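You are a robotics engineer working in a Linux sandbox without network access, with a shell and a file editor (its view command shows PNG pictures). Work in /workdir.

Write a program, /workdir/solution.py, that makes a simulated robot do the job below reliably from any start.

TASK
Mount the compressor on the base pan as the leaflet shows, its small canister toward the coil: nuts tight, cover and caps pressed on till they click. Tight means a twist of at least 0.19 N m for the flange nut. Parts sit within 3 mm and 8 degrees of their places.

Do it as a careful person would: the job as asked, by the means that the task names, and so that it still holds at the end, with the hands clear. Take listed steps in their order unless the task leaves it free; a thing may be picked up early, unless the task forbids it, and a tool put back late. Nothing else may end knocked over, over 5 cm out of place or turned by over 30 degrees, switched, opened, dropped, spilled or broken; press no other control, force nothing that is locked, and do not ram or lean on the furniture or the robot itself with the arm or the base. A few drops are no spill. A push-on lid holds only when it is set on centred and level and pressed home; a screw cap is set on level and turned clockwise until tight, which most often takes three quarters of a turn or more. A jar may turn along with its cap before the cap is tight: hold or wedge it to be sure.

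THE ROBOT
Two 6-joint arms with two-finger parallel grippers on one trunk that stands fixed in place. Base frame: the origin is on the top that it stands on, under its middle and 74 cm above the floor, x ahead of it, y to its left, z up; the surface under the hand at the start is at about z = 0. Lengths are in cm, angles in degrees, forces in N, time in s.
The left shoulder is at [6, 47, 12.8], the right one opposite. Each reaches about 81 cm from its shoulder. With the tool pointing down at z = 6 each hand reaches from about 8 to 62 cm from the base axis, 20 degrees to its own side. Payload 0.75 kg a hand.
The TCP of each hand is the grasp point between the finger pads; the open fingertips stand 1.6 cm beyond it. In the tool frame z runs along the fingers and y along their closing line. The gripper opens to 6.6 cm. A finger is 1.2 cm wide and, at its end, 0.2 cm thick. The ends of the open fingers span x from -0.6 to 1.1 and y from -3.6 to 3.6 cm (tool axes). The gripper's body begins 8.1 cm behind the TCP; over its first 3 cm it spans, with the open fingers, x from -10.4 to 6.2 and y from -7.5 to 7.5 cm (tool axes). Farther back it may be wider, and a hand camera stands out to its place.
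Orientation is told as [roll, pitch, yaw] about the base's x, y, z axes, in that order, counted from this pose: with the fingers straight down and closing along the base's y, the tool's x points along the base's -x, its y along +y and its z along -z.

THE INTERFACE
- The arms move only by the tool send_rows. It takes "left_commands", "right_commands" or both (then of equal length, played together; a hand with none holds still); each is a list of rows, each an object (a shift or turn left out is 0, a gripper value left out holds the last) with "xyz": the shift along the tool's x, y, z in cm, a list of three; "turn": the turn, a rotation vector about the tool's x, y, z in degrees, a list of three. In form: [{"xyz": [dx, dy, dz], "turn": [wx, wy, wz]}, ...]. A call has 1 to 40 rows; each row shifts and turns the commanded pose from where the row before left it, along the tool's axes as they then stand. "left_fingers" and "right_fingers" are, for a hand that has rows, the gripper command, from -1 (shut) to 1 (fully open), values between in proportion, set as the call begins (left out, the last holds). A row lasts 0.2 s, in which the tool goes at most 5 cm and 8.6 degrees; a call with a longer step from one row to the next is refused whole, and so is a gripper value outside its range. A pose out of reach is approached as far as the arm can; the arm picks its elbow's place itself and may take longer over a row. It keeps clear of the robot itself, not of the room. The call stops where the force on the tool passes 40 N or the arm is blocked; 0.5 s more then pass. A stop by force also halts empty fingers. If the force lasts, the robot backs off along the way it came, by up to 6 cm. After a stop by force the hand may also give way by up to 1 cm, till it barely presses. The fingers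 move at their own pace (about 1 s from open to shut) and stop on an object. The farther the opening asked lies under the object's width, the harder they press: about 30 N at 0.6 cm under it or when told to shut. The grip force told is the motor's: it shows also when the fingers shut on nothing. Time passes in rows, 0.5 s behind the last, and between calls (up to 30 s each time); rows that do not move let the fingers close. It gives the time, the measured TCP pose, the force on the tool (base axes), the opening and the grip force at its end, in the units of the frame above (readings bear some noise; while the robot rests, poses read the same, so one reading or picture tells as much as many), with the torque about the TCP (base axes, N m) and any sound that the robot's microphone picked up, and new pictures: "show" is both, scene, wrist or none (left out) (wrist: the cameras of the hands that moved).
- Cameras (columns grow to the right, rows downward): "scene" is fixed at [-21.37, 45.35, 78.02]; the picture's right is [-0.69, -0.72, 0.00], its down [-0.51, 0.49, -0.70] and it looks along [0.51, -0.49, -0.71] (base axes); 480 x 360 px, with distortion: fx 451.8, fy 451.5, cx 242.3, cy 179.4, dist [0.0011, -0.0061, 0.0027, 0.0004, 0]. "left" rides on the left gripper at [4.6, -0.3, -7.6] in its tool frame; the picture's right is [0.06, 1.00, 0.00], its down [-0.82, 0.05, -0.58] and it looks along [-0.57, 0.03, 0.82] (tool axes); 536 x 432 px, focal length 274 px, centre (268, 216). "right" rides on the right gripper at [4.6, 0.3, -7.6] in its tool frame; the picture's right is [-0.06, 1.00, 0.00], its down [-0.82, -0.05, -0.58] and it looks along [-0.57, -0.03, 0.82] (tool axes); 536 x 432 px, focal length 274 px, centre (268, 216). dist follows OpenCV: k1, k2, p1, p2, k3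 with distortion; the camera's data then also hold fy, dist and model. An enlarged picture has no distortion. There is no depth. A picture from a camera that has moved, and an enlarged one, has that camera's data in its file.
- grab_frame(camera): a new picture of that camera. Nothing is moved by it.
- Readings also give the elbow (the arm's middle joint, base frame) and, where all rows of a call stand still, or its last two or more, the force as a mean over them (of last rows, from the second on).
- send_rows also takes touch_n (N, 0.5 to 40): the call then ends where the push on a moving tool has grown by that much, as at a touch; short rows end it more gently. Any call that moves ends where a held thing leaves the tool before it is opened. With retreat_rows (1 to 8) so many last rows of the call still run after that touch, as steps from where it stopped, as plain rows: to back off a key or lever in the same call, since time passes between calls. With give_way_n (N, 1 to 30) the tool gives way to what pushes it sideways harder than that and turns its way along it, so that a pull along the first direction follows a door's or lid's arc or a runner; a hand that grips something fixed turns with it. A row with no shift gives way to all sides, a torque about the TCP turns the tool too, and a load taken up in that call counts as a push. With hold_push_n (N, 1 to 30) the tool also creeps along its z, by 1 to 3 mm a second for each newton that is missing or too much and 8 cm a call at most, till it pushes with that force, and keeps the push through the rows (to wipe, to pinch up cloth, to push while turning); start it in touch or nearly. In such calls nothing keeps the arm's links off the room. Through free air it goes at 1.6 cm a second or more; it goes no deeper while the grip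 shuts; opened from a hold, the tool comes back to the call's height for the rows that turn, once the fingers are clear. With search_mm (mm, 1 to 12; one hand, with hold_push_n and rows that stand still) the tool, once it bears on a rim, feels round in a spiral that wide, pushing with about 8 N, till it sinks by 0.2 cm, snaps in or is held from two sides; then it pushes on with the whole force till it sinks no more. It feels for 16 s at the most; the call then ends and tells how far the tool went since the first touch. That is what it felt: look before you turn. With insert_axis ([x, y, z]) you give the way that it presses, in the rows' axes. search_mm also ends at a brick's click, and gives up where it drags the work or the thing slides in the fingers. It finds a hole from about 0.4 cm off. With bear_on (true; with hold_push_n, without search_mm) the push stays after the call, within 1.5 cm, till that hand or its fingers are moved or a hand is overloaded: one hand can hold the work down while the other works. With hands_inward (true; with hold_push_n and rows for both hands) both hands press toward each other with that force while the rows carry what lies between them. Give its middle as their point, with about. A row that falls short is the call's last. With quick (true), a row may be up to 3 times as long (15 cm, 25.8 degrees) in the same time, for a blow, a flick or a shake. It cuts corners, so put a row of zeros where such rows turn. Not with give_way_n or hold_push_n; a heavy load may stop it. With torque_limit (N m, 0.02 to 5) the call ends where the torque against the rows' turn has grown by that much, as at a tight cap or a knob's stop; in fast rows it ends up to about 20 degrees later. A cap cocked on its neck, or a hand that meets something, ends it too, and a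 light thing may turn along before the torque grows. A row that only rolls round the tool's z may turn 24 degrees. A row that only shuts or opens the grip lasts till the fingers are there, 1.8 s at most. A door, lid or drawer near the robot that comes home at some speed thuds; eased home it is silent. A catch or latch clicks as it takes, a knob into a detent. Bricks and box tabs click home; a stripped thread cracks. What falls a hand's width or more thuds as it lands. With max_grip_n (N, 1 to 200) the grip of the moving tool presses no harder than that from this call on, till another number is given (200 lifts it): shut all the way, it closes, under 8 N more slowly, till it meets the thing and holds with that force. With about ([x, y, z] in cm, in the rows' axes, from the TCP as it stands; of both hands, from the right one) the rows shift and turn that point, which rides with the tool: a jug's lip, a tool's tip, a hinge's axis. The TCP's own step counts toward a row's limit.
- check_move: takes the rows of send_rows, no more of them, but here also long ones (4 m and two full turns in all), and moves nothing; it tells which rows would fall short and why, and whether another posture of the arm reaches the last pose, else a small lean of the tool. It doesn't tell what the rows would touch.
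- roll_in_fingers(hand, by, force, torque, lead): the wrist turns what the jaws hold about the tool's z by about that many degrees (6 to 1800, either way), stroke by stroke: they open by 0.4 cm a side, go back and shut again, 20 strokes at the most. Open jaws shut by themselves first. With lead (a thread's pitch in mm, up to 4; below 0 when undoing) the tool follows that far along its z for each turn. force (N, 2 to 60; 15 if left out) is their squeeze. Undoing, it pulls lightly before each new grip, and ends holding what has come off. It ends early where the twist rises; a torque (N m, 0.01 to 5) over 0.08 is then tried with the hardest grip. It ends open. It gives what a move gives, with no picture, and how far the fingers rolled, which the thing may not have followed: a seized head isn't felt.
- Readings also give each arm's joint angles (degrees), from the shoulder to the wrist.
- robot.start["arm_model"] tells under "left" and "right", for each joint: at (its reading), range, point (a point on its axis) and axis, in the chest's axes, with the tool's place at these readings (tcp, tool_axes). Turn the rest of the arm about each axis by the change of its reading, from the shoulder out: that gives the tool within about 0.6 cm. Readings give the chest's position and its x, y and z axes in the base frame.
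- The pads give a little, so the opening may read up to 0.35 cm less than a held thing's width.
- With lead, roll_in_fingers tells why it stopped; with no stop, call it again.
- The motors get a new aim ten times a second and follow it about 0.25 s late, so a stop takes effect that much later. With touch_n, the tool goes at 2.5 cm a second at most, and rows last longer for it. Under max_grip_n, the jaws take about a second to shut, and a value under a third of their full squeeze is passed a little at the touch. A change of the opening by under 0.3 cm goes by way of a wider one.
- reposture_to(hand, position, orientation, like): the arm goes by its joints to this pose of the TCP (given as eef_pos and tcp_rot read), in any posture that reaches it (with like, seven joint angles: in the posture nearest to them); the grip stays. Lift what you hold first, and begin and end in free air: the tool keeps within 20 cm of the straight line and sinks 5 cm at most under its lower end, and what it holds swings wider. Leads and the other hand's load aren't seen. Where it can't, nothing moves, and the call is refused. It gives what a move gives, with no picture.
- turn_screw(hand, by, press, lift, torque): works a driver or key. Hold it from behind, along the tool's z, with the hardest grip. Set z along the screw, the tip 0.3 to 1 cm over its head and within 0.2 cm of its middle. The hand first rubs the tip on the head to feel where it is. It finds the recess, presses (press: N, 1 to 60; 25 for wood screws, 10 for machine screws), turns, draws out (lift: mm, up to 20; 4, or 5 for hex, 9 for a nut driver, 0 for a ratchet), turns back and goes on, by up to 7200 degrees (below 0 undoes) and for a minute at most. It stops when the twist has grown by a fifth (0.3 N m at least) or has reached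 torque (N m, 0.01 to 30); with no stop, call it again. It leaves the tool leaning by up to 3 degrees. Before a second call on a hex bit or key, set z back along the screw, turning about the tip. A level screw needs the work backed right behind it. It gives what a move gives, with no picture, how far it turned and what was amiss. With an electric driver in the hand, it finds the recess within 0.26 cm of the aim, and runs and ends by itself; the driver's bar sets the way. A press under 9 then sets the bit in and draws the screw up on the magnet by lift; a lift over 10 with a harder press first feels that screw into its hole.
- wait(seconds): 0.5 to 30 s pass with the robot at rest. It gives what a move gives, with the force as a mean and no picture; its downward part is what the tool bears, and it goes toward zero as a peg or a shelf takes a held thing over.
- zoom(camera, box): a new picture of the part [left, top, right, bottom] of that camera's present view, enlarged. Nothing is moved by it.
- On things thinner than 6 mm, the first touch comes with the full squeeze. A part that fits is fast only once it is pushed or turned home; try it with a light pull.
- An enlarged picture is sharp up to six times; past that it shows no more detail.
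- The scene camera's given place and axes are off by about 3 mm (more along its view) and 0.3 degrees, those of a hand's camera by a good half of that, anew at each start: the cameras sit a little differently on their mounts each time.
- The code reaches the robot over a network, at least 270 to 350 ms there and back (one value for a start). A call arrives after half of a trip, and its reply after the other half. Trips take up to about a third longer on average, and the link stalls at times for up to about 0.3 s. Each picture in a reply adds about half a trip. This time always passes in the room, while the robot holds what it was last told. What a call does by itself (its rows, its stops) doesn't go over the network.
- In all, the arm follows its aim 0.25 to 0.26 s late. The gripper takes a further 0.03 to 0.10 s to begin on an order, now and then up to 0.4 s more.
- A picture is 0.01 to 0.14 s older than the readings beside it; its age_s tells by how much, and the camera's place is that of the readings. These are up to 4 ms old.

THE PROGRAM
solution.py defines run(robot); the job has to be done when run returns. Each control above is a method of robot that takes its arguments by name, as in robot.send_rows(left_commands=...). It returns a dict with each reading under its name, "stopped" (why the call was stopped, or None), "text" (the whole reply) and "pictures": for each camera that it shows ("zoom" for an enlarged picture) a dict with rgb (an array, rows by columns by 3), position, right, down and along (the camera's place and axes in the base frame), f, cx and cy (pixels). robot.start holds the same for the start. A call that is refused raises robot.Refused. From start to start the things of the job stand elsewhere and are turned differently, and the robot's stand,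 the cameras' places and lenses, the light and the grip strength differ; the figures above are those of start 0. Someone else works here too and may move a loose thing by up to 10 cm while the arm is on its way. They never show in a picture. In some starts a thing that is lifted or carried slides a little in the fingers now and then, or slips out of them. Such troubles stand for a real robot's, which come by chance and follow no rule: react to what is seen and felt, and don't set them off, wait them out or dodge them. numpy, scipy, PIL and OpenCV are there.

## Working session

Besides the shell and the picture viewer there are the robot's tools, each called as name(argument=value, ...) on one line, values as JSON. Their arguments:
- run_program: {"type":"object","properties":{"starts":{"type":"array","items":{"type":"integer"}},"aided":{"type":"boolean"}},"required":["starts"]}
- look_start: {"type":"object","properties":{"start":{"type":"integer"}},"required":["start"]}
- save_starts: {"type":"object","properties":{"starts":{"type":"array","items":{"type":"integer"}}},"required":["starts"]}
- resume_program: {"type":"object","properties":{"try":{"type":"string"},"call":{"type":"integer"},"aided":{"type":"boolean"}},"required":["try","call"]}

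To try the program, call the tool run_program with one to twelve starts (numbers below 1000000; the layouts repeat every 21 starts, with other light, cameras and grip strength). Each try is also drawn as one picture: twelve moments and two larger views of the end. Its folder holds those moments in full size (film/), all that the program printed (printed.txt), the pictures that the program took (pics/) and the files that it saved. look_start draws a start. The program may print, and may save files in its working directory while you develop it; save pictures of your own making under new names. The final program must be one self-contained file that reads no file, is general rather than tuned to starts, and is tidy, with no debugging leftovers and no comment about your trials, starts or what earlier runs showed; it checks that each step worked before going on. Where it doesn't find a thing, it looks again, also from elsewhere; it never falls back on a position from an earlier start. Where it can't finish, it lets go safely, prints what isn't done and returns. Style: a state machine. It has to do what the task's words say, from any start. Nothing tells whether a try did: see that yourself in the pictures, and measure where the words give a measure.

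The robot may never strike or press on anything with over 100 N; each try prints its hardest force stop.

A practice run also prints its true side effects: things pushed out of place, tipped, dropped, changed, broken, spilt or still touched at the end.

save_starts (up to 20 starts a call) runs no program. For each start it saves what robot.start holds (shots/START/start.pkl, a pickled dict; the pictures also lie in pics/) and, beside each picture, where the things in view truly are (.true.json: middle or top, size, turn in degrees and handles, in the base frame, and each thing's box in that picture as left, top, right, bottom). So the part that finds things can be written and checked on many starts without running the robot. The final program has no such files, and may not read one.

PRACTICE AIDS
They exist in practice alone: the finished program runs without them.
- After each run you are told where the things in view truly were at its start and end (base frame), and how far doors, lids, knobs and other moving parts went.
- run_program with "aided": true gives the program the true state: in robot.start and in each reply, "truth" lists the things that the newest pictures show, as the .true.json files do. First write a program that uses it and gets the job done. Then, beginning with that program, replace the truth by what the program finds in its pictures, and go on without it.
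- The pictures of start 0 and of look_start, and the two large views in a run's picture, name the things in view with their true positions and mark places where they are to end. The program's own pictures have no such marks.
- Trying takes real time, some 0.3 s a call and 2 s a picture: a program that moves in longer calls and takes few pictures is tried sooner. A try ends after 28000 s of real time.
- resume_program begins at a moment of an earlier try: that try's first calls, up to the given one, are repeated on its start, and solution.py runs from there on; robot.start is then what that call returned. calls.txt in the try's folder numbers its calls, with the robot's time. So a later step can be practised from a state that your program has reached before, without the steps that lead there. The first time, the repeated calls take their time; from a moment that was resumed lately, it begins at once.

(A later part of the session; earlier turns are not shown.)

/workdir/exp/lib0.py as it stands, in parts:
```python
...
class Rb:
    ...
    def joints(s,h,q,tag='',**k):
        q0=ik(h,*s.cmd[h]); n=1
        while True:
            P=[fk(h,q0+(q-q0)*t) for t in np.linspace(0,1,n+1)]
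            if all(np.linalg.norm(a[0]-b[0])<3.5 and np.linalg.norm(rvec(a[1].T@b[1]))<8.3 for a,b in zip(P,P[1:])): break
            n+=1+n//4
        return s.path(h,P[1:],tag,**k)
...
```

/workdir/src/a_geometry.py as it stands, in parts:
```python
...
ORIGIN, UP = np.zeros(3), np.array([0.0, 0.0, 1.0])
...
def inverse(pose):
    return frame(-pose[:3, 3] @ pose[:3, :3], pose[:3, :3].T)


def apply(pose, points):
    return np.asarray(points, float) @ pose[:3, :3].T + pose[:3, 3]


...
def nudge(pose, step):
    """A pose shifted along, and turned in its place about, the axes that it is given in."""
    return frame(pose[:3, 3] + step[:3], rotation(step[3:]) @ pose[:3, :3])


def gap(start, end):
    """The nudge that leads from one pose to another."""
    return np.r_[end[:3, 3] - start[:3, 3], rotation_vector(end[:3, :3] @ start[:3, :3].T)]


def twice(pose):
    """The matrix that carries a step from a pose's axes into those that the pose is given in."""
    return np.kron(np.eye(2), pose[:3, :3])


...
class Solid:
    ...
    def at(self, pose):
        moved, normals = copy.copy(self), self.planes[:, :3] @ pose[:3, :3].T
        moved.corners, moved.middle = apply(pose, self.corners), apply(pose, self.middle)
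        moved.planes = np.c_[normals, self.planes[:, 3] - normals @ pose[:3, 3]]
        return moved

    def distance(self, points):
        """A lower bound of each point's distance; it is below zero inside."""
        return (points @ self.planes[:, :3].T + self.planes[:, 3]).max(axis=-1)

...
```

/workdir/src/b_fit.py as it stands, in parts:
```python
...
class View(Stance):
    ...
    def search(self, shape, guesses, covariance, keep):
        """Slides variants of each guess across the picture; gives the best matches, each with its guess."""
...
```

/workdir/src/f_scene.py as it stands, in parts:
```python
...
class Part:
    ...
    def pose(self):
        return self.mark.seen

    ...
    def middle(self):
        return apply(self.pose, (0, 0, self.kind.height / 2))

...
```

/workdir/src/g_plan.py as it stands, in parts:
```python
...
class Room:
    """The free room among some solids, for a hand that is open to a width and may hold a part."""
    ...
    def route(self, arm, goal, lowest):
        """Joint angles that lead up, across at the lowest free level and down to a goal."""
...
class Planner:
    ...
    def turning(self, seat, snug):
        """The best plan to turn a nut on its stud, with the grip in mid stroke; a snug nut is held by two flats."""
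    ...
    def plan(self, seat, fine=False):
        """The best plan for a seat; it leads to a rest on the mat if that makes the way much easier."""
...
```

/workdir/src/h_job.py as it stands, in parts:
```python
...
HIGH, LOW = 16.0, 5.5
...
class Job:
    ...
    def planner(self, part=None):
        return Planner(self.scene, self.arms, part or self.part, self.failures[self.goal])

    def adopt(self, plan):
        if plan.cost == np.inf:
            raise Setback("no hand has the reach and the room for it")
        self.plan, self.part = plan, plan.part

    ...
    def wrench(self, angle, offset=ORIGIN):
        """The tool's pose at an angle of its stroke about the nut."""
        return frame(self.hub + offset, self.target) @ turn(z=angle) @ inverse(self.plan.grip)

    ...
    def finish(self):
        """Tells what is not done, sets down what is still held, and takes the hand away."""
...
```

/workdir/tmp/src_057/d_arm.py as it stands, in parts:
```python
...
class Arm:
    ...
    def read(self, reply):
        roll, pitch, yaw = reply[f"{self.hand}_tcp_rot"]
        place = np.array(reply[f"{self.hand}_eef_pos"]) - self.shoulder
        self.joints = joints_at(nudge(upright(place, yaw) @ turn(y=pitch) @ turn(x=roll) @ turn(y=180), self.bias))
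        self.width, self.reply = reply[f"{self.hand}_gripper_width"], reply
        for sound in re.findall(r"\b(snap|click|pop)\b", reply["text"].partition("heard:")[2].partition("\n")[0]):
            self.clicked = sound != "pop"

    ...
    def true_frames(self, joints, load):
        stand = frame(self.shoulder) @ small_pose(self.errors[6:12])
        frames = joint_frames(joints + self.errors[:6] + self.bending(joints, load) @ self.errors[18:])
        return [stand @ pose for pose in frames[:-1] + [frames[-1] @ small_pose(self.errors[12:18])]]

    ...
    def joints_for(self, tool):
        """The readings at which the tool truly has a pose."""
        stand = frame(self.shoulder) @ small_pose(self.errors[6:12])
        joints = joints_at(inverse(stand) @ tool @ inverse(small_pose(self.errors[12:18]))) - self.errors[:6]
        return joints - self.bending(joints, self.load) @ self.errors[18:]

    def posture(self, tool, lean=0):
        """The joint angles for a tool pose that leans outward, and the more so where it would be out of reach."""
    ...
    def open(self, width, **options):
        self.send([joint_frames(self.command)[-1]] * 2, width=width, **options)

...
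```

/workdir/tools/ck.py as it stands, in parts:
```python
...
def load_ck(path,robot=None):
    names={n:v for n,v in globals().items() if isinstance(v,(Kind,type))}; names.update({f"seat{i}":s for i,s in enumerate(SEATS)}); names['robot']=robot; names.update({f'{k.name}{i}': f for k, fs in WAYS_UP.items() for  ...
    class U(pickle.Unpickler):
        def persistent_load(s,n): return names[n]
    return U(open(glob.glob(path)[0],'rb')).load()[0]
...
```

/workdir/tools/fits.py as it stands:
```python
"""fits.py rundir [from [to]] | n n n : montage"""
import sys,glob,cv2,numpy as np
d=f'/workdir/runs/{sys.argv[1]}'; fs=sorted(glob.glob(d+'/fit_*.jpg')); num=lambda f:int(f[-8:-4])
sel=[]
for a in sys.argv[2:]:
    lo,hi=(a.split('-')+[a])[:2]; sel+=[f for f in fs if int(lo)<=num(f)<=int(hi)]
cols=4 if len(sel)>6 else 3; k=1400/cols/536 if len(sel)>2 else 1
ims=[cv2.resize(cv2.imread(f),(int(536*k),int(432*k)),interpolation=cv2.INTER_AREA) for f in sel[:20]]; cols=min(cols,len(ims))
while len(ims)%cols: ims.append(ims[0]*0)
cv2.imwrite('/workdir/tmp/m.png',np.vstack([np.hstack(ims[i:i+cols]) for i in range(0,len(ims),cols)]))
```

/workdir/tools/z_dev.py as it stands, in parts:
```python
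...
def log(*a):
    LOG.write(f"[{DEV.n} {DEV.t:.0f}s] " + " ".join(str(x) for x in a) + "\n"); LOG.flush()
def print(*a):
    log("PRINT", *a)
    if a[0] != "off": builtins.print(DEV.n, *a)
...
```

View /workdir/tmp/m.png

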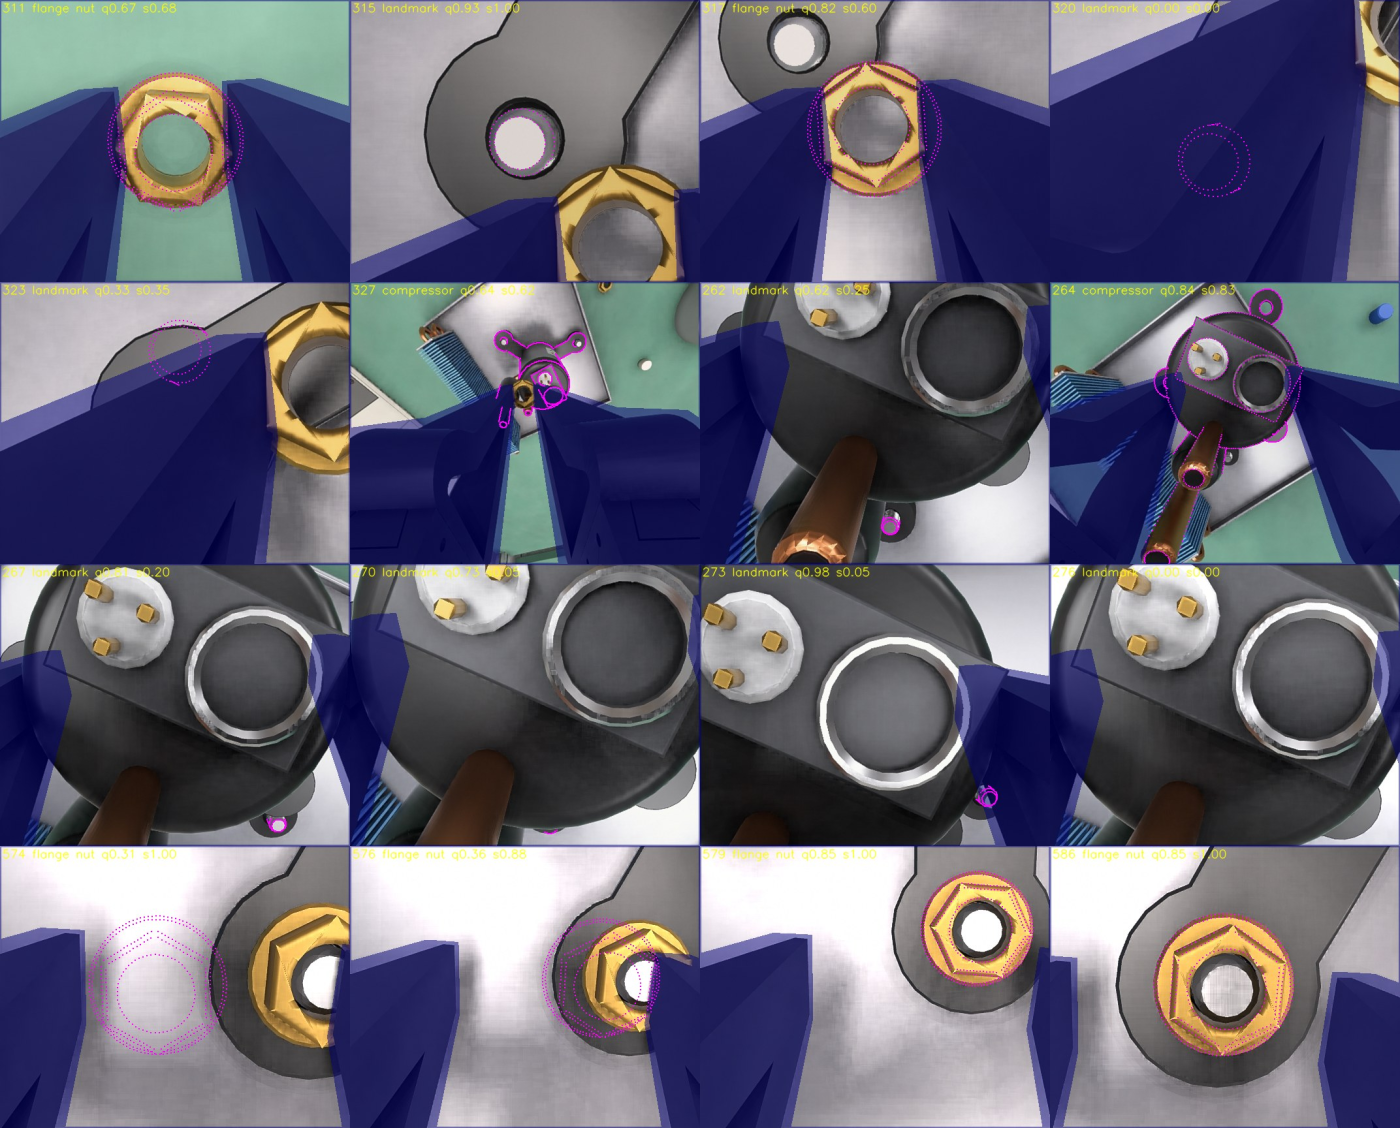

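```bash
cd /workdir && W=150 tools/lgu 058_start60 535 573; cat tools/mv; W=220 tools/mv 058_start60 564 587 | grep -v glide; python3 tools/fits.py 058_start60 560-586
```

```text
[538] fit flange nut q0.84 s1.00 at[30.86 -6.32 2.32] yaw-27.1 tilt0.1 truth[31.4, -4.9, 3.1] yaw-57.0 tilt0 err[-0.54 -1.42 -0.28]
[543] lower 4 miss [-0.03 -0.06 0.05] lead [-0.1 0.71 1. 0.11 -0.21 0.45]
[543] STATE tighten flange nut right w2.8 cost14.7 stroke20 lean20 to seat4
[545] fit flange nut q0.81 s1.00 at[30.88 -6.34 2.36] yaw-25.9 tilt0.1 truth[31.4, -4.9, 3.1] yaw-57.0 tilt0 err[-0.52 -1.44 -0.24]
[554] push [-0. -0. -12.] at [30.86 -6.32 2.29] F [0.3, -0.1, 15.6] lead [-0.04 1.91 1.21 0.49 -1.1 -0.28]
[555] TWIST 0.23 friction0.09 firedFalse flat0 w1.26>1.27 g19.7 e[-0.01 0.01 -0.08] trim0.00
[559] fit flange nut q0.80 s1.00 at[30.89 -6.3 2.32] yaw25.8 tilt0.0 truth[31.4, -4.9, 3.1] yaw-63.0 tilt0 err[-0.51 -1.4 -0.28]
[562] fit flange nut q0.82 s1.00 at[30.88 -6.32 2.34] yaw-31.6 tilt0.2 truth[31.4, -4.9, 3.1] yaw-63.0 tilt0 err[-0.52 -1.42 -0.26]
[567] fit compressor q0.75 s0.97 at[28.15 -11.43 2.3 ] yaw1.0 tilt0.1 truth[28.2, -10.0, 8.7] yaw-89.0 tilt0 err[-0.06 -1.43 0. ]
[567] STATE straddle flange nut right w6.62
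#!/bin/bash
awk -v a=${2:-0} -v b=${3:-99999} '{if($1~/^[0-9]/)n=$1+0; if(n>=a&&n<=b)print}' /workdir/runs/$1/moves.txt | sed -E 's/ +/ /g; s/\[ /[/g; s/, / /g; s/ \{\}//; s/ None \[\]//; s/ t[0-9.]+ / /' | cut -c1-${W:-200}
564 r rows38 [13.7 0.88 -11.22 -6.3 -17.5 38.1 ] pos[28.35 -13.37 21.87] F[4.7 7.6 3.2] T[-0.12 0.01 0.06] w2.35 g0.1
565 r rows2 [0. 0. 0. 0. 0. 0.] {'right_fingers': 1.0} pos[28.26 -13.51 21.86] F[-0.1 0.0 -1.9] T[0.06 -0.11 0.04] w6.62 g0.0
568 r rows40 [17.71 -27.78 -7.02 0.7 1.6 56.2 ] pos[28.88 -44.58 29.97] F[4.6 1.0 4.0] T[-0.04 -0.11 0.09] w6.62 g0.0
569 r rows1 [0. 0. 0. 0. 0. 0.] pos[28.78 -44.59 29.94] F[5.0 1.4 3.1] T[-0.09 -0.06 0.05] w6.62 g0.0
570 l rows2 [0. 0. 0. 0. 0. 0.] {'left_fingers': -0.1515151515151515} pos[27.68 47.79 29.55] F[-2.0 1.5 -1.7] T[-0.07 -0.11 -0.06] w2.81 g0.0
571 l rows40 [14.12 -29.2 15.77 13.1 7.7 -73.8 ] pos[38.26 5.19 20.01] F[-6.9 9.6 -3.6] T[0.01 0.06 -0.1] w2.81 g0.1
572 l rows16 [4.38 5.54 16.62 -3. 3.5 -15.9 ] pos[32.37 -4.57 5.87] F[1.1 -1.9 3.4] T[0.09 0.03 0.08] w2.81 g0.1
577 l rows8 [0.78 -0.81 -1.87 -9.2 0.5 27.7 ] pos[32.53 -4.51 7.21] F[-8.6 12.0 -0.6] T[0.0 -0.08 0.09] w2.81 g0.1
580 l rows3 [-0.46 -0.08 -0.21 0.1 -0.2 0.1 ] pos[33.0 -4.37 7.2] F[4.2 -7.0 1.9] T[0.07 0.09 0.08] w2.81 g0.1
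581 l rows2 [0. 0. 0. 0. 0. 0.] {'left_fingers': 0.2151515151515151} pos[33.0 -4.33 7.04] F[4.2 -7.1 1.7] T[0.11 0.14 0.05] w4.0 g0.0
582 l rows12 [1.4 -0.35 -3.74 1. 0.5 0.1 ] pos[32.95 -4.26 9.7] F[1.2 -1.1 -4.4] T[-0.14 0.03 -0.04] w4.0 g0.0
583 l rows2 [0. 0. 0. 0. 0. 0.] {'left_fingers': -0.1515151515151515} pos[32.99 -4.27 9.85] F[2.1 -3.7 -3.4] T[0.11 0.01 -0.06] w2.79 g0.1
584 l rows12 [-1.45 2.34 5.73 7.9 -1.5 -27.8 ] pos[31.36 -4.42 6.07] F[0.7 -1.9 3.5] T[0.13 0.02 0.06] w2.79 g0.1
587 l rows2 [0.83 0.08 -0.26 0. 0. 0. ] pos[31.06 -4.78 5.97] F[-5.5 10.7 -1.4] T[-0.11 -0.06 -0.05] w2.79 g0.2
```

```bash
cd /workdir && cat > tmp/s2.py <<'E'
exec(open('/workdir/tools/ck.py').read())
job=load_ck('runs/058_start60/ck_0567_straddle.pkl')
job.adopt(job.planner(job.started).turning(job.goal,job.snug)); job.arm=arm=job.plan.arm; job.yaw=0; arm.width=2.81
print(job.plan.cost,arm.hand)
solids=job.scene.solids(); room=Room(solids,arm.width)
path=room.route(arm,arm.posture(job.wrench(0,1.7*UP)),HIGH)
def near(j):
    T=arm.true_frames(j,0)[-1]; P=apply(T,room.points)
    d=[(s.distance(P).min(),i,s.distance(P).argmin()) for i,s in enumerate(solids)]; d.sort()
    print(T[:3,3].round(1),[(round(a,2),solids[i].middle.round(1),room.points[k].round(1)) for a,i,k in d[:2]])
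for j in path[-14:]: near(j)
print('nut')
for a in (-10,0,10): near(arm.joints_for(job.wrench(a)))
print('glance'); t=job.wrench(0,1.7*UP); near(arm.posture(nudge(t,np.r_[1.5*UP,30*UP]))); near(arm.posture(nudge(t,np.r_[1.5*UP,-30*UP])))
E
python3 tmp/s2.py | sed 's/np.float64//g; s/array//g'; grep -h 'STATE \(tighten\|run_down\)' runs/058_*/log.txt | awk '{print $4,$7,$9,$10,$11,$13}' | sed -E 's/cost([0-9]+)\.[0-9]/cost\1/' | sort | uniq -c | sort -k7,7 -k2,2 -k4,4 | awk '{k=$2" "$7; split($4,a,"t"); n[k]+=$1; s[k]+=$1*a[2]; if(a[2]>m[k])m[k]=a[2]} END{for(k in n) print k,n[k],s[k]/n[k],m[k]}'
```

```text
14.721544817656891 left
[35.   0.1 18.7] [((7.82), ([ 27.5, -11.4,  11.6]), ([ 0.8, -1.4,  1.6])), ((8.75), ([ 28.1, -11.4,  10.5]), ([1.1, 2.3, 0.3]))]
[34.3 -1.1 18.2] [((7.08), ([ 27.5, -11.4,  11.6]), ([ 0.8, -1.4,  1.6])), ((7.34), ([ 28.1, -11.4,  10.5]), ([1.1, 2.3, 0.3]))]
[33.5 -2.3 17.7] [((5.93), ([ 27.5, -11.4,  11.6]), ([0.8, 1.4, 1.6])), ((5.99), ([ 28.1, -11.4,  10.5]), ([0.8, 1.8, 1.6]))]
[32.7 -3.4 17.1] [((4.64), ([ 28.1, -11.4,  10.5]), ([0.8, 1.8, 1.6])), ((4.74), ([ 27.5, -11.4,  11.6]), ([0.8, 1.4, 1.6]))]
[31.8 -4.6 16.6] [((3.58), ([ 27.5, -11.4,  11.6]), ([0.8, 1.4, 1.6])), ((4.12), ([ 28.1, -11.4,  10.5]), ([0.8, 1.8, 1.6]))]
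[30.9 -5.7 16. ] [((2.7), ([ 27.5, -11.4,  11.6]), ([0.8, 1.4, 1.6])), ((3.26), ([ 28.1, -11.4,  10.5]), ([-0.2,  1.4,  1.6]))]
[30.9 -5.7 16. ] [((2.7), ([ 27.5, -11.4,  11.6]), ([0.8, 1.4, 1.6])), ((3.26), ([ 28.1, -11.4,  10.5]), ([-0.2,  1.4,  1.6]))]
[30.9 -5.7 14.6] [((2.19), ([ 28.1, -11.4,  10.5]), ([0.8, 1.4, 1.6])), ((2.44), ([ 27.5, -11.4,  11.6]), ([0.8, 1.4, 1.6]))]
[30.9 -5.7 13.2] [((1.9), ([ 28.1, -11.4,  10.5]), ([0.8, 1.8, 1.6])), ((2.24), ([ 28.1, -11.4,   6.2]), ([0.8, 1.4, 1.6]))]
[30.9 -5.7 11.8] [((1.9), ([ 28.1, -11.4,  10.5]), ([0.8, 1.8, 1.6])), ((1.96), ([ 28.1, -11.4,   6.2]), ([0.8, 1.8, 1.6]))]
[30.9 -5.7 10.3] [((1.9), ([ 28.1, -11.4,  10.5]), ([0.8, 1.8, 1.6])), ((1.96), ([ 28.1, -11.4,   6.2]), ([0.8, 1.8, 1.6]))]
[30.9 -5.7  8.9] [((1.96), ([ 28.1, -11.4,   6.2]), ([0.8, 1.8, 1.6])), ((1.99), ([ 28.1, -11.4,  10.5]), ([1.1, 2.3, 0.3]))]
[30.9 -5.7  7.5] [((1.5), ([ 32.8, -11.3,  13.3]), ([ 6.4, -1.5, -6.7])), ((1.69), ([ 30.1, -11.4,  13.3]), ([ 6.4,  1.1, -6.7]))]
[30.9 -5.7  6.1] [((1.27), ([31. , -6.4,  1.8]), ([-0.2, -1.4,  1.6])), ((1.32), ([30.9, -6.3,  3. ]), ([-0.2, -1.4,  1.6]))]
nut
[31.  -5.7  4.4] [((0.26), ([31. , -6.4,  2.4]), ([-0.2, -1.4,  1.6])), ((0.56), ([29.3, -9.3,  2.4]), ([0.8, 1.4, 1.6]))]
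[30.9 -5.7  4.4] [((0.26), ([31. , -6.4,  2.4]), ([-0.2, -1.4,  1.6])), ((0.56), ([29.3, -9.3,  2.4]), ([0.8, 1.4, 1.6]))]
[30.8 -5.7  4.4] [((0.26), ([31. , -6.4,  2.4]), ([-0.2, -1.4,  1.6])), ((0.55), ([29.3, -9.3,  2.4]), ([-0.2,  1.4,  1.6]))]
glance
[30.9 -5.7  7.6] [((0.5), ([ 28.1, -11.4,  10.5]), ([ 1.8,  3.7, -3. ])), ((0.89), ([ 28.1, -11.4,   6.2]), ([ 1.3,  3.3, -1.9]))]
[30.9 -5.7  7.6] [((1.38), ([ 30.1, -11.4,  13.3]), ([ 6.4, -1.5, -6.7])), ((1.9), ([ 32.8, -11.3,   8.4]), ([ 2.4, -3.4, -4.2]))]
run_down seat5 68 5.47059 7
run_down seat6 121 8 8
tighten seat4 25 15.76 18
tighten seat5 23 14.6957 17
tighten seat6 28 15.5714 17
run_down seat4 117 8.81197 10
```

```bash
cd /workdir && cat > tools/errs.py <<'E'
"""errs.py RUN : error of the close fits by hand"""
import sys,re
hand=None;last=None
for l in open(f'/workdir/runs/{sys.argv[1]}/log.txt'):
    m=re.search(r'STATE (\w+) .* (left|right) w',l)
    if m:
        if last and m[1] in ('grasp','insert','tighten','run_down') and int(last[0])<int(sys.argv[2]): print(m[2],m[1],*last)
        last=None
    m=re.search(r'\[(\d+) .* fit (.*) q(\S+) .* at(\[.*?\]).* err(\[.*\])',l)
    if m: last=m.groups()
E
python3 tools/errs.py 058_start60 420; W=150 tools/lg 058_start60 0 45 | grep -v 'q0.[0-3]'
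```

```text
right grasp 64 grommet 0.79 [ 30.4  -28.04   0.13] [-0.4  -1.44  0.13]
right insert 85 grommet 0.84 [32.61 -4.62  4.72] [-0.49 -1.42  0.02]
right grasp 115 grommet 0.84 [16.9  -9.89  0.08] [-0.5  -1.39  0.08]
right insert 136 grommet 0.81 [ 25.28 -11.63   4.68] [-0.52 -1.43 -0.02]
right grasp 187 grommet 0.94 [ 27.88 -49.03   0.11] [-0.52 -1.43  0.11]
right insert 210 grommet 0.91 [ 28.89 -16.66   4.48] [-0.51 -1.45 -0.02]
right grasp 238 compressor 0.87 [28.55 10.93 -0.01] [-0.95 -1.66 -0.01]
right insert 289 compressor 0.80 [28.58 -7.98  4.74] [-0.03 -1.42 -0.06]
right grasp 320 flange nut 0.71 [ 43.83 -42.33  -0.01] [-0.67 -1.53 -0.01]
right insert 341 flange nut 0.78 [29.78 -4.74  4.56] [-0.51 -1.44 -0.24]
right run_down 360 flange nut 0.84 [31.42 -6.36  3.05] [-0.48 -1.36 -0.25]
right run_down 368 flange nut 0.85 [31.43 -6.38  3.11] [-0.47 -1.39 -0.19]
right run_down 382 flange nut 0.81 [31.45 -6.35  3.04] [-0.45 -1.45 -0.26]
right run_down 394 flange nut 0.80 [31.36 -6.37  2.99] [-0.54 -1.47 -0.21]
right run_down 407 flange nut 0.82 [31.33 -6.36  2.94] [-0.47 -1.46 -0.16]
right run_down 419 flange nut 0.85 [31.3  -6.36  2.87] [-0.5  -1.46 -0.23]
[0] STATE survey grommet left w6.59
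[6] fit landmark q1.00 s1.00 at[28.03 46.13 29.84] yaw-180.0 tilt179.6 
[24] fit landmark q1.00 s1.00 at[27.65 -46.02 29.79] yaw-179.9 tilt179.5 
[40] fit base pan q0.79 s0.95 at[31.23 -10.08 -0.25] yaw2.6 tilt1.1 truth[31.0, -10.0, 3.9] yaw-90.0 tilt0 err[0.18 -0.02 -0.25]
[40] fit base pan q0.73 s0.89 at[33.18 -10.46 0.52] yaw3.1 tilt1.4 truth[31.0, -10.0, 3.9] yaw-90.0 tilt0 err[2.22 -0.38 0.52]
[40] fit base pan q0.58 s0.82 at[31.58 -10.36 0.35] yaw0.1 tilt0.1 truth[31.0, -10.0, 3.9] yaw-90.0 tilt0 err[0.58 -0.35 0.35]
[40] fit base pan q0.72 s0.82 at[31.46 -10.25 0.79] yaw0.3 tilt0.5 truth[31.0, -10.0, 3.9] yaw-90.0 tilt0 err[0.45 -0.28 0.79]
[40] fit base pan q0.73 s1.00 at[31.46 -9.88 0.17] yaw0.5 tilt0.2 truth[31.0, -10.0, 3.9] yaw-90.0 tilt0 err[0.45 0.11 0.17]
[40] fit base pan q0.75 s0.29 at[31.14 -9.73 0.09] yaw0.8 tilt0.2 truth[31.0, -10.0, 3.9] yaw-90.0 tilt0 err[0.15 0.28 0.09]
[40] fit base pan q0.73 s0.82 at[31.83 -10.26 0.36] yaw0.8 tilt0.4 truth[31.0, -10.0, 3.9] yaw-90.0 tilt0 err[0.81 -0.27 0.36]
[40] fit leaflet q0.99 s0.50 at[55.85 -6.15 0.1 ] yaw-1.8 tilt0.3 truth[64.6, -6.8, 13.3] yaw-93.0 tilt0 err[-8.75 0.57 0.05]
[40] fit leaflet q0.81 s0.79 at[55.86 -9.09 0.71] yaw-3.4 tilt0.9 truth[64.6, -6.8, 13.3] yaw-93.0 tilt0 err[-8.95 -2.22 0.66]
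[40] fit leaflet q1.00 s0.33 at[55.3 -7.88 0.16] yaw-2.5 tilt0.6 truth[64.6, -6.8, 13.3] yaw-93.0 tilt0 err[-9.3 -1.21 0.11]
[40] fit nut driver q0.75 s0.78 at[32.46 -50.42 -0.02] yaw0.0 tilt0.5 truth[33.0, -49.0, 9.3] yaw-90.0 tilt0 err[-0.47 -1.44 -0.37]
[40] fit nut driver q0.67 s0.96 at[32.7 -50.5 0.07] yaw0.1 tilt0.1 truth[33.0, -49.0, 9.3] yaw-90.0 tilt0 err[-0.31 -1.51 -0.28]
[40] fit nut driver q0.75 s1.00 at[32.61 -50.53 0.17] yaw0.0 tilt0.2 truth[33.0, -49.0, 9.3] yaw-90.0 tilt0 err[-0.41 -1.52 -0.18]
[40] fit nut rack q0.93 s1.00 at[23.66 -36.21 0.03] yaw-0.1 tilt0.1 
[40] fit nut rack q0.91 s0.75 at[23.07 -36.43 0.2 ] yaw-0.3 tilt0.4 
[40] fit nut rack q0.93 s1.00 at[23.65 -36.37 0.06] yaw-0.7 tilt0.1 
[40] fit compressor q0.74 s1.00 at[29.29 10.72 0.02] yaw-163.7 tilt0.1 truth[29.5, 12.6, 6.4] yaw108.0 tilt0 err[-0.21 -1.88 0.02]
[40] fit compressor q0.77 s1.00 at[29.22 10.84 0.04] yaw-163.7 tilt0.0 truth[29.5, 12.6, 6.4] yaw108.0 tilt0 err[-0.28 -1.76 0.04]
[40] fit compressor q0.72 s0.82 at[28.34 11.25 -0.12] yaw-163.4 tilt0.2 truth[29.5, 12.6, 6.4] yaw108.0 tilt0 err[-1.19 -1.36 -0.12]
[40] STATE choose grommet left w6.59
[40] STATE approach grommet left w6.59 cost0.9 stroke0.0 lean10 to seat0
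```

```bash
cd /workdir && cat > tmp/s3.py <<'E'
exec(open('/workdir/tools/ck.py').read())
np.set_printoptions(precision=2)
a=load_ck('runs/058_start60/ck_0567_straddle.pkl'); b=load_ck('runs/058_start60/ck_*finish.pkl')
for j in (a,b):
    c=j.scene.calibration
    for arm in j.arms: print(arm.hand,arm.errors[:12])
    print('sd  ',np.sqrt(np.diag(c.covariance))[:12])
    for mark,fit,off,w in c.sightings[:19]:
        miss=gap(inverse(fit.stance.camera)@mark.pose,fit.pose)+off
        if fit.stance.arm.hand=='left' or j is a: print('   ',fit.stance.arm.hand,fit.stance.joints.round(0),mark.pose[:3,3].round(0),round(fit.quality,2),round(fit.shown,2),twice(fit.stance.camera)@miss,round(miss@w@miss,1))
E
python3 tmp/s3.py
```

```text
left [-1.97  0.15 -0.18 -0.77  1.69  0.98  0.36 -0.6   0.33  0.02 -0.06 -0.  ]
right [-0.48 -0.07 -0.1   0.8  -0.08  2.55 -0.85 -1.39 -0.11 -0.03 -0.08 -0.  ]
sd   [0.53 0.38 0.51 0.22 0.5  0.49 0.38 0.24 0.28 0.14 0.14 0.01]
    right [ 59. -11.  88.  -0.  98. -11.] [ 30. -11.   0.] 0.79 0.95 [ 0.21 -0.04 -0.52 -0.07 -0.14 -0.09] 22.2
    left [-75.  -4.  83.   0.  86. -60.] [ 30. -11.   0.] 0.73 0.89 [ 0.06  0.3  -0.26  0.19  1.47  0.18] 23.8
    right [75. -4. 82.  0. 87. 60.] [ 30. -11.   0.] 0.72 0.82 [-0.11 -0.13 -0.01  0.31  0.04  0.11] 2.9
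    left [-59. -10.  87.  -0.  98.  11.] [ 30. -11.   0.] 0.73 1.0 [ 0.03  0.07 -0.    0.04  0.57  0.27] 2.2
    right [ 12. -20.  96.  -0. 103.  22.] [ 30. -11.   0.] 0.75 0.29 [ 0.22  0.37 -0.81 -0.63  0.26 -0.28] 8.4
    right [  46.    4.   74.   -1.   77. -104.] [ 30. -11.   0.] 0.73 0.82 [ 0.    0.01 -0.09 -0.03 -0.29 -0.12] 1.9
    right [75. -4. 82.  0. 87. 60.] [55. -8.  0.] 0.99 0.5 [-0.23  0.21  0.24 -0.15  1.05 -0.29] 4.1
    left [-75.  -4.  83.   0.  86. -60.] [55. -8.  0.] 0.81 0.79 [ 0.26 -0.3  -0.   -0.25  0.43 -0.57] 7.9
    right [ 59. -11.  88.  -0.  98. -11.] [55. -8.  0.] 1.0 0.33 [-0.18  0.13  0.11  0.6   0.53  0.39] 6.0
    right [  14.  -24.  101.   -0.   87. -171.] [ 32. -50.   0.] 0.75 0.78 [-0.19 -0.04 -0.6   0.52  0.31  0.29] 4.9
    right [ 12. -20.  96.  -0. 103.  22.] [ 32. -50.   0.] 0.67 0.96 [ 0.07 -0.01  0.05  0.04 -0.23  0.35] 1.6
    left [-59. -10.  87.  -0.  98.  11.] [ 32. -50.   0.] 0.75 1.0 [ 0.13 -0.11 -0.02  0.35 -0.07  0.19] 0.5
    left [-59. -10.  87.  -0.  98.  11.] [ 23. -36.  -0.] 0.93 1.0 [ 0.07  0.87  0.51  0.54 -0.2   0.22] 1.6
    left [-75.  -4.  83.   0.  86. -60.] [ 23. -36.  -0.] 0.91 0.75 [-0.39  0.09  0.14 -0.25  0.57 -0.06] 9.0
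    right [  14.  -24.  101.   -0.   87. -171.] [ 23. -36.  -0.] 0.93 1.0 [ 0.03  0.01 -0.08  0.72  0.33 -0.28] 0.5
    right [ 59. -11.  88.  -0.  98. -11.] [29. 11. -0.] 0.74 1.0 [ 0.   -0.17  0.01 -0.17  0.01 -0.14] 1.1
    right [  46.    4.   74.   -1.   77. -104.] [29. 11. -0.] 0.77 1.0 [ 0.06 -0.1   0.06  0.18  0.04 -0.37] 0.5
    left [-15. -24. 101.   0.  88. 170.] [29. 11. -0.] 0.72 0.82 [-0.1   0.05  0.04 -0.01 -0.04 -0.21] 1.5
    right [ 40.   0. 119.  -1.  61. -43.] [ 30. -28.   0.] 0.79 1.0 [ 0.01 -0.02  0.03  0.08 -0.09 -0.1 ] 0.4
left [ 0.04  0.29 -0.33 -1.65  1.61  3.23  0.18 -0.9  -0.04  0.06 -0.28  0.  ]
right [-0.8  -0.03 -0.07  0.8  -0.2   2.49 -1.07 -1.27 -0.04 -0.05 -0.06 -0.  ]
sd   [0.34 0.32 0.43 0.13 0.37 0.24 0.31 0.17 0.19 0.13 0.1  0.01]
    left [-75.  -4.  83.   0.  86. -60.] [ 30. -11.   0.] 0.73 0.89 [ 0.52 -0.02 -0.69  0.09  1.69  0.1 ] 67.4
    left [-59. -10.  87.  -0.  98.  11.] [ 30. -11.   0.] 0.73 1.0 [ 0.06 -0.11 -0.27 -0.25  0.96  0.15] 6.4
    left [-75.  -4.  83.   0.  86. -60.] [55. -8. -0.] 0.81 0.79 [ 0.71 -0.69 -0.52 -0.4   0.62 -0.83] 44.7
    left [-59. -10.  87.  -0.  98.  11.] [ 32. -50.   0.] 0.75 1.0 [ 0.07 -0.31 -0.1   0.06  0.28 -0.2 ] 0.8
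    left [-59. -10.  87.  -0.  98.  11.] [ 23. -36.  -0.] 0.93 1.0 [-0.    0.68  0.42  0.25  0.18  0.1 ] 0.7
    left [-75.  -4.  83.   0.  86. -60.] [ 23. -36.  -0.] 0.91 0.75 [-0.03 -0.24 -0.21 -0.35  0.78 -0.13] 0.7
    left [-15. -24. 101.   0.  88. 170.] [29. 11. -0.] 0.72 0.82 [-0.08  0.13 -0.07 -0.35 -0.41 -0.3 ] 9.0
```

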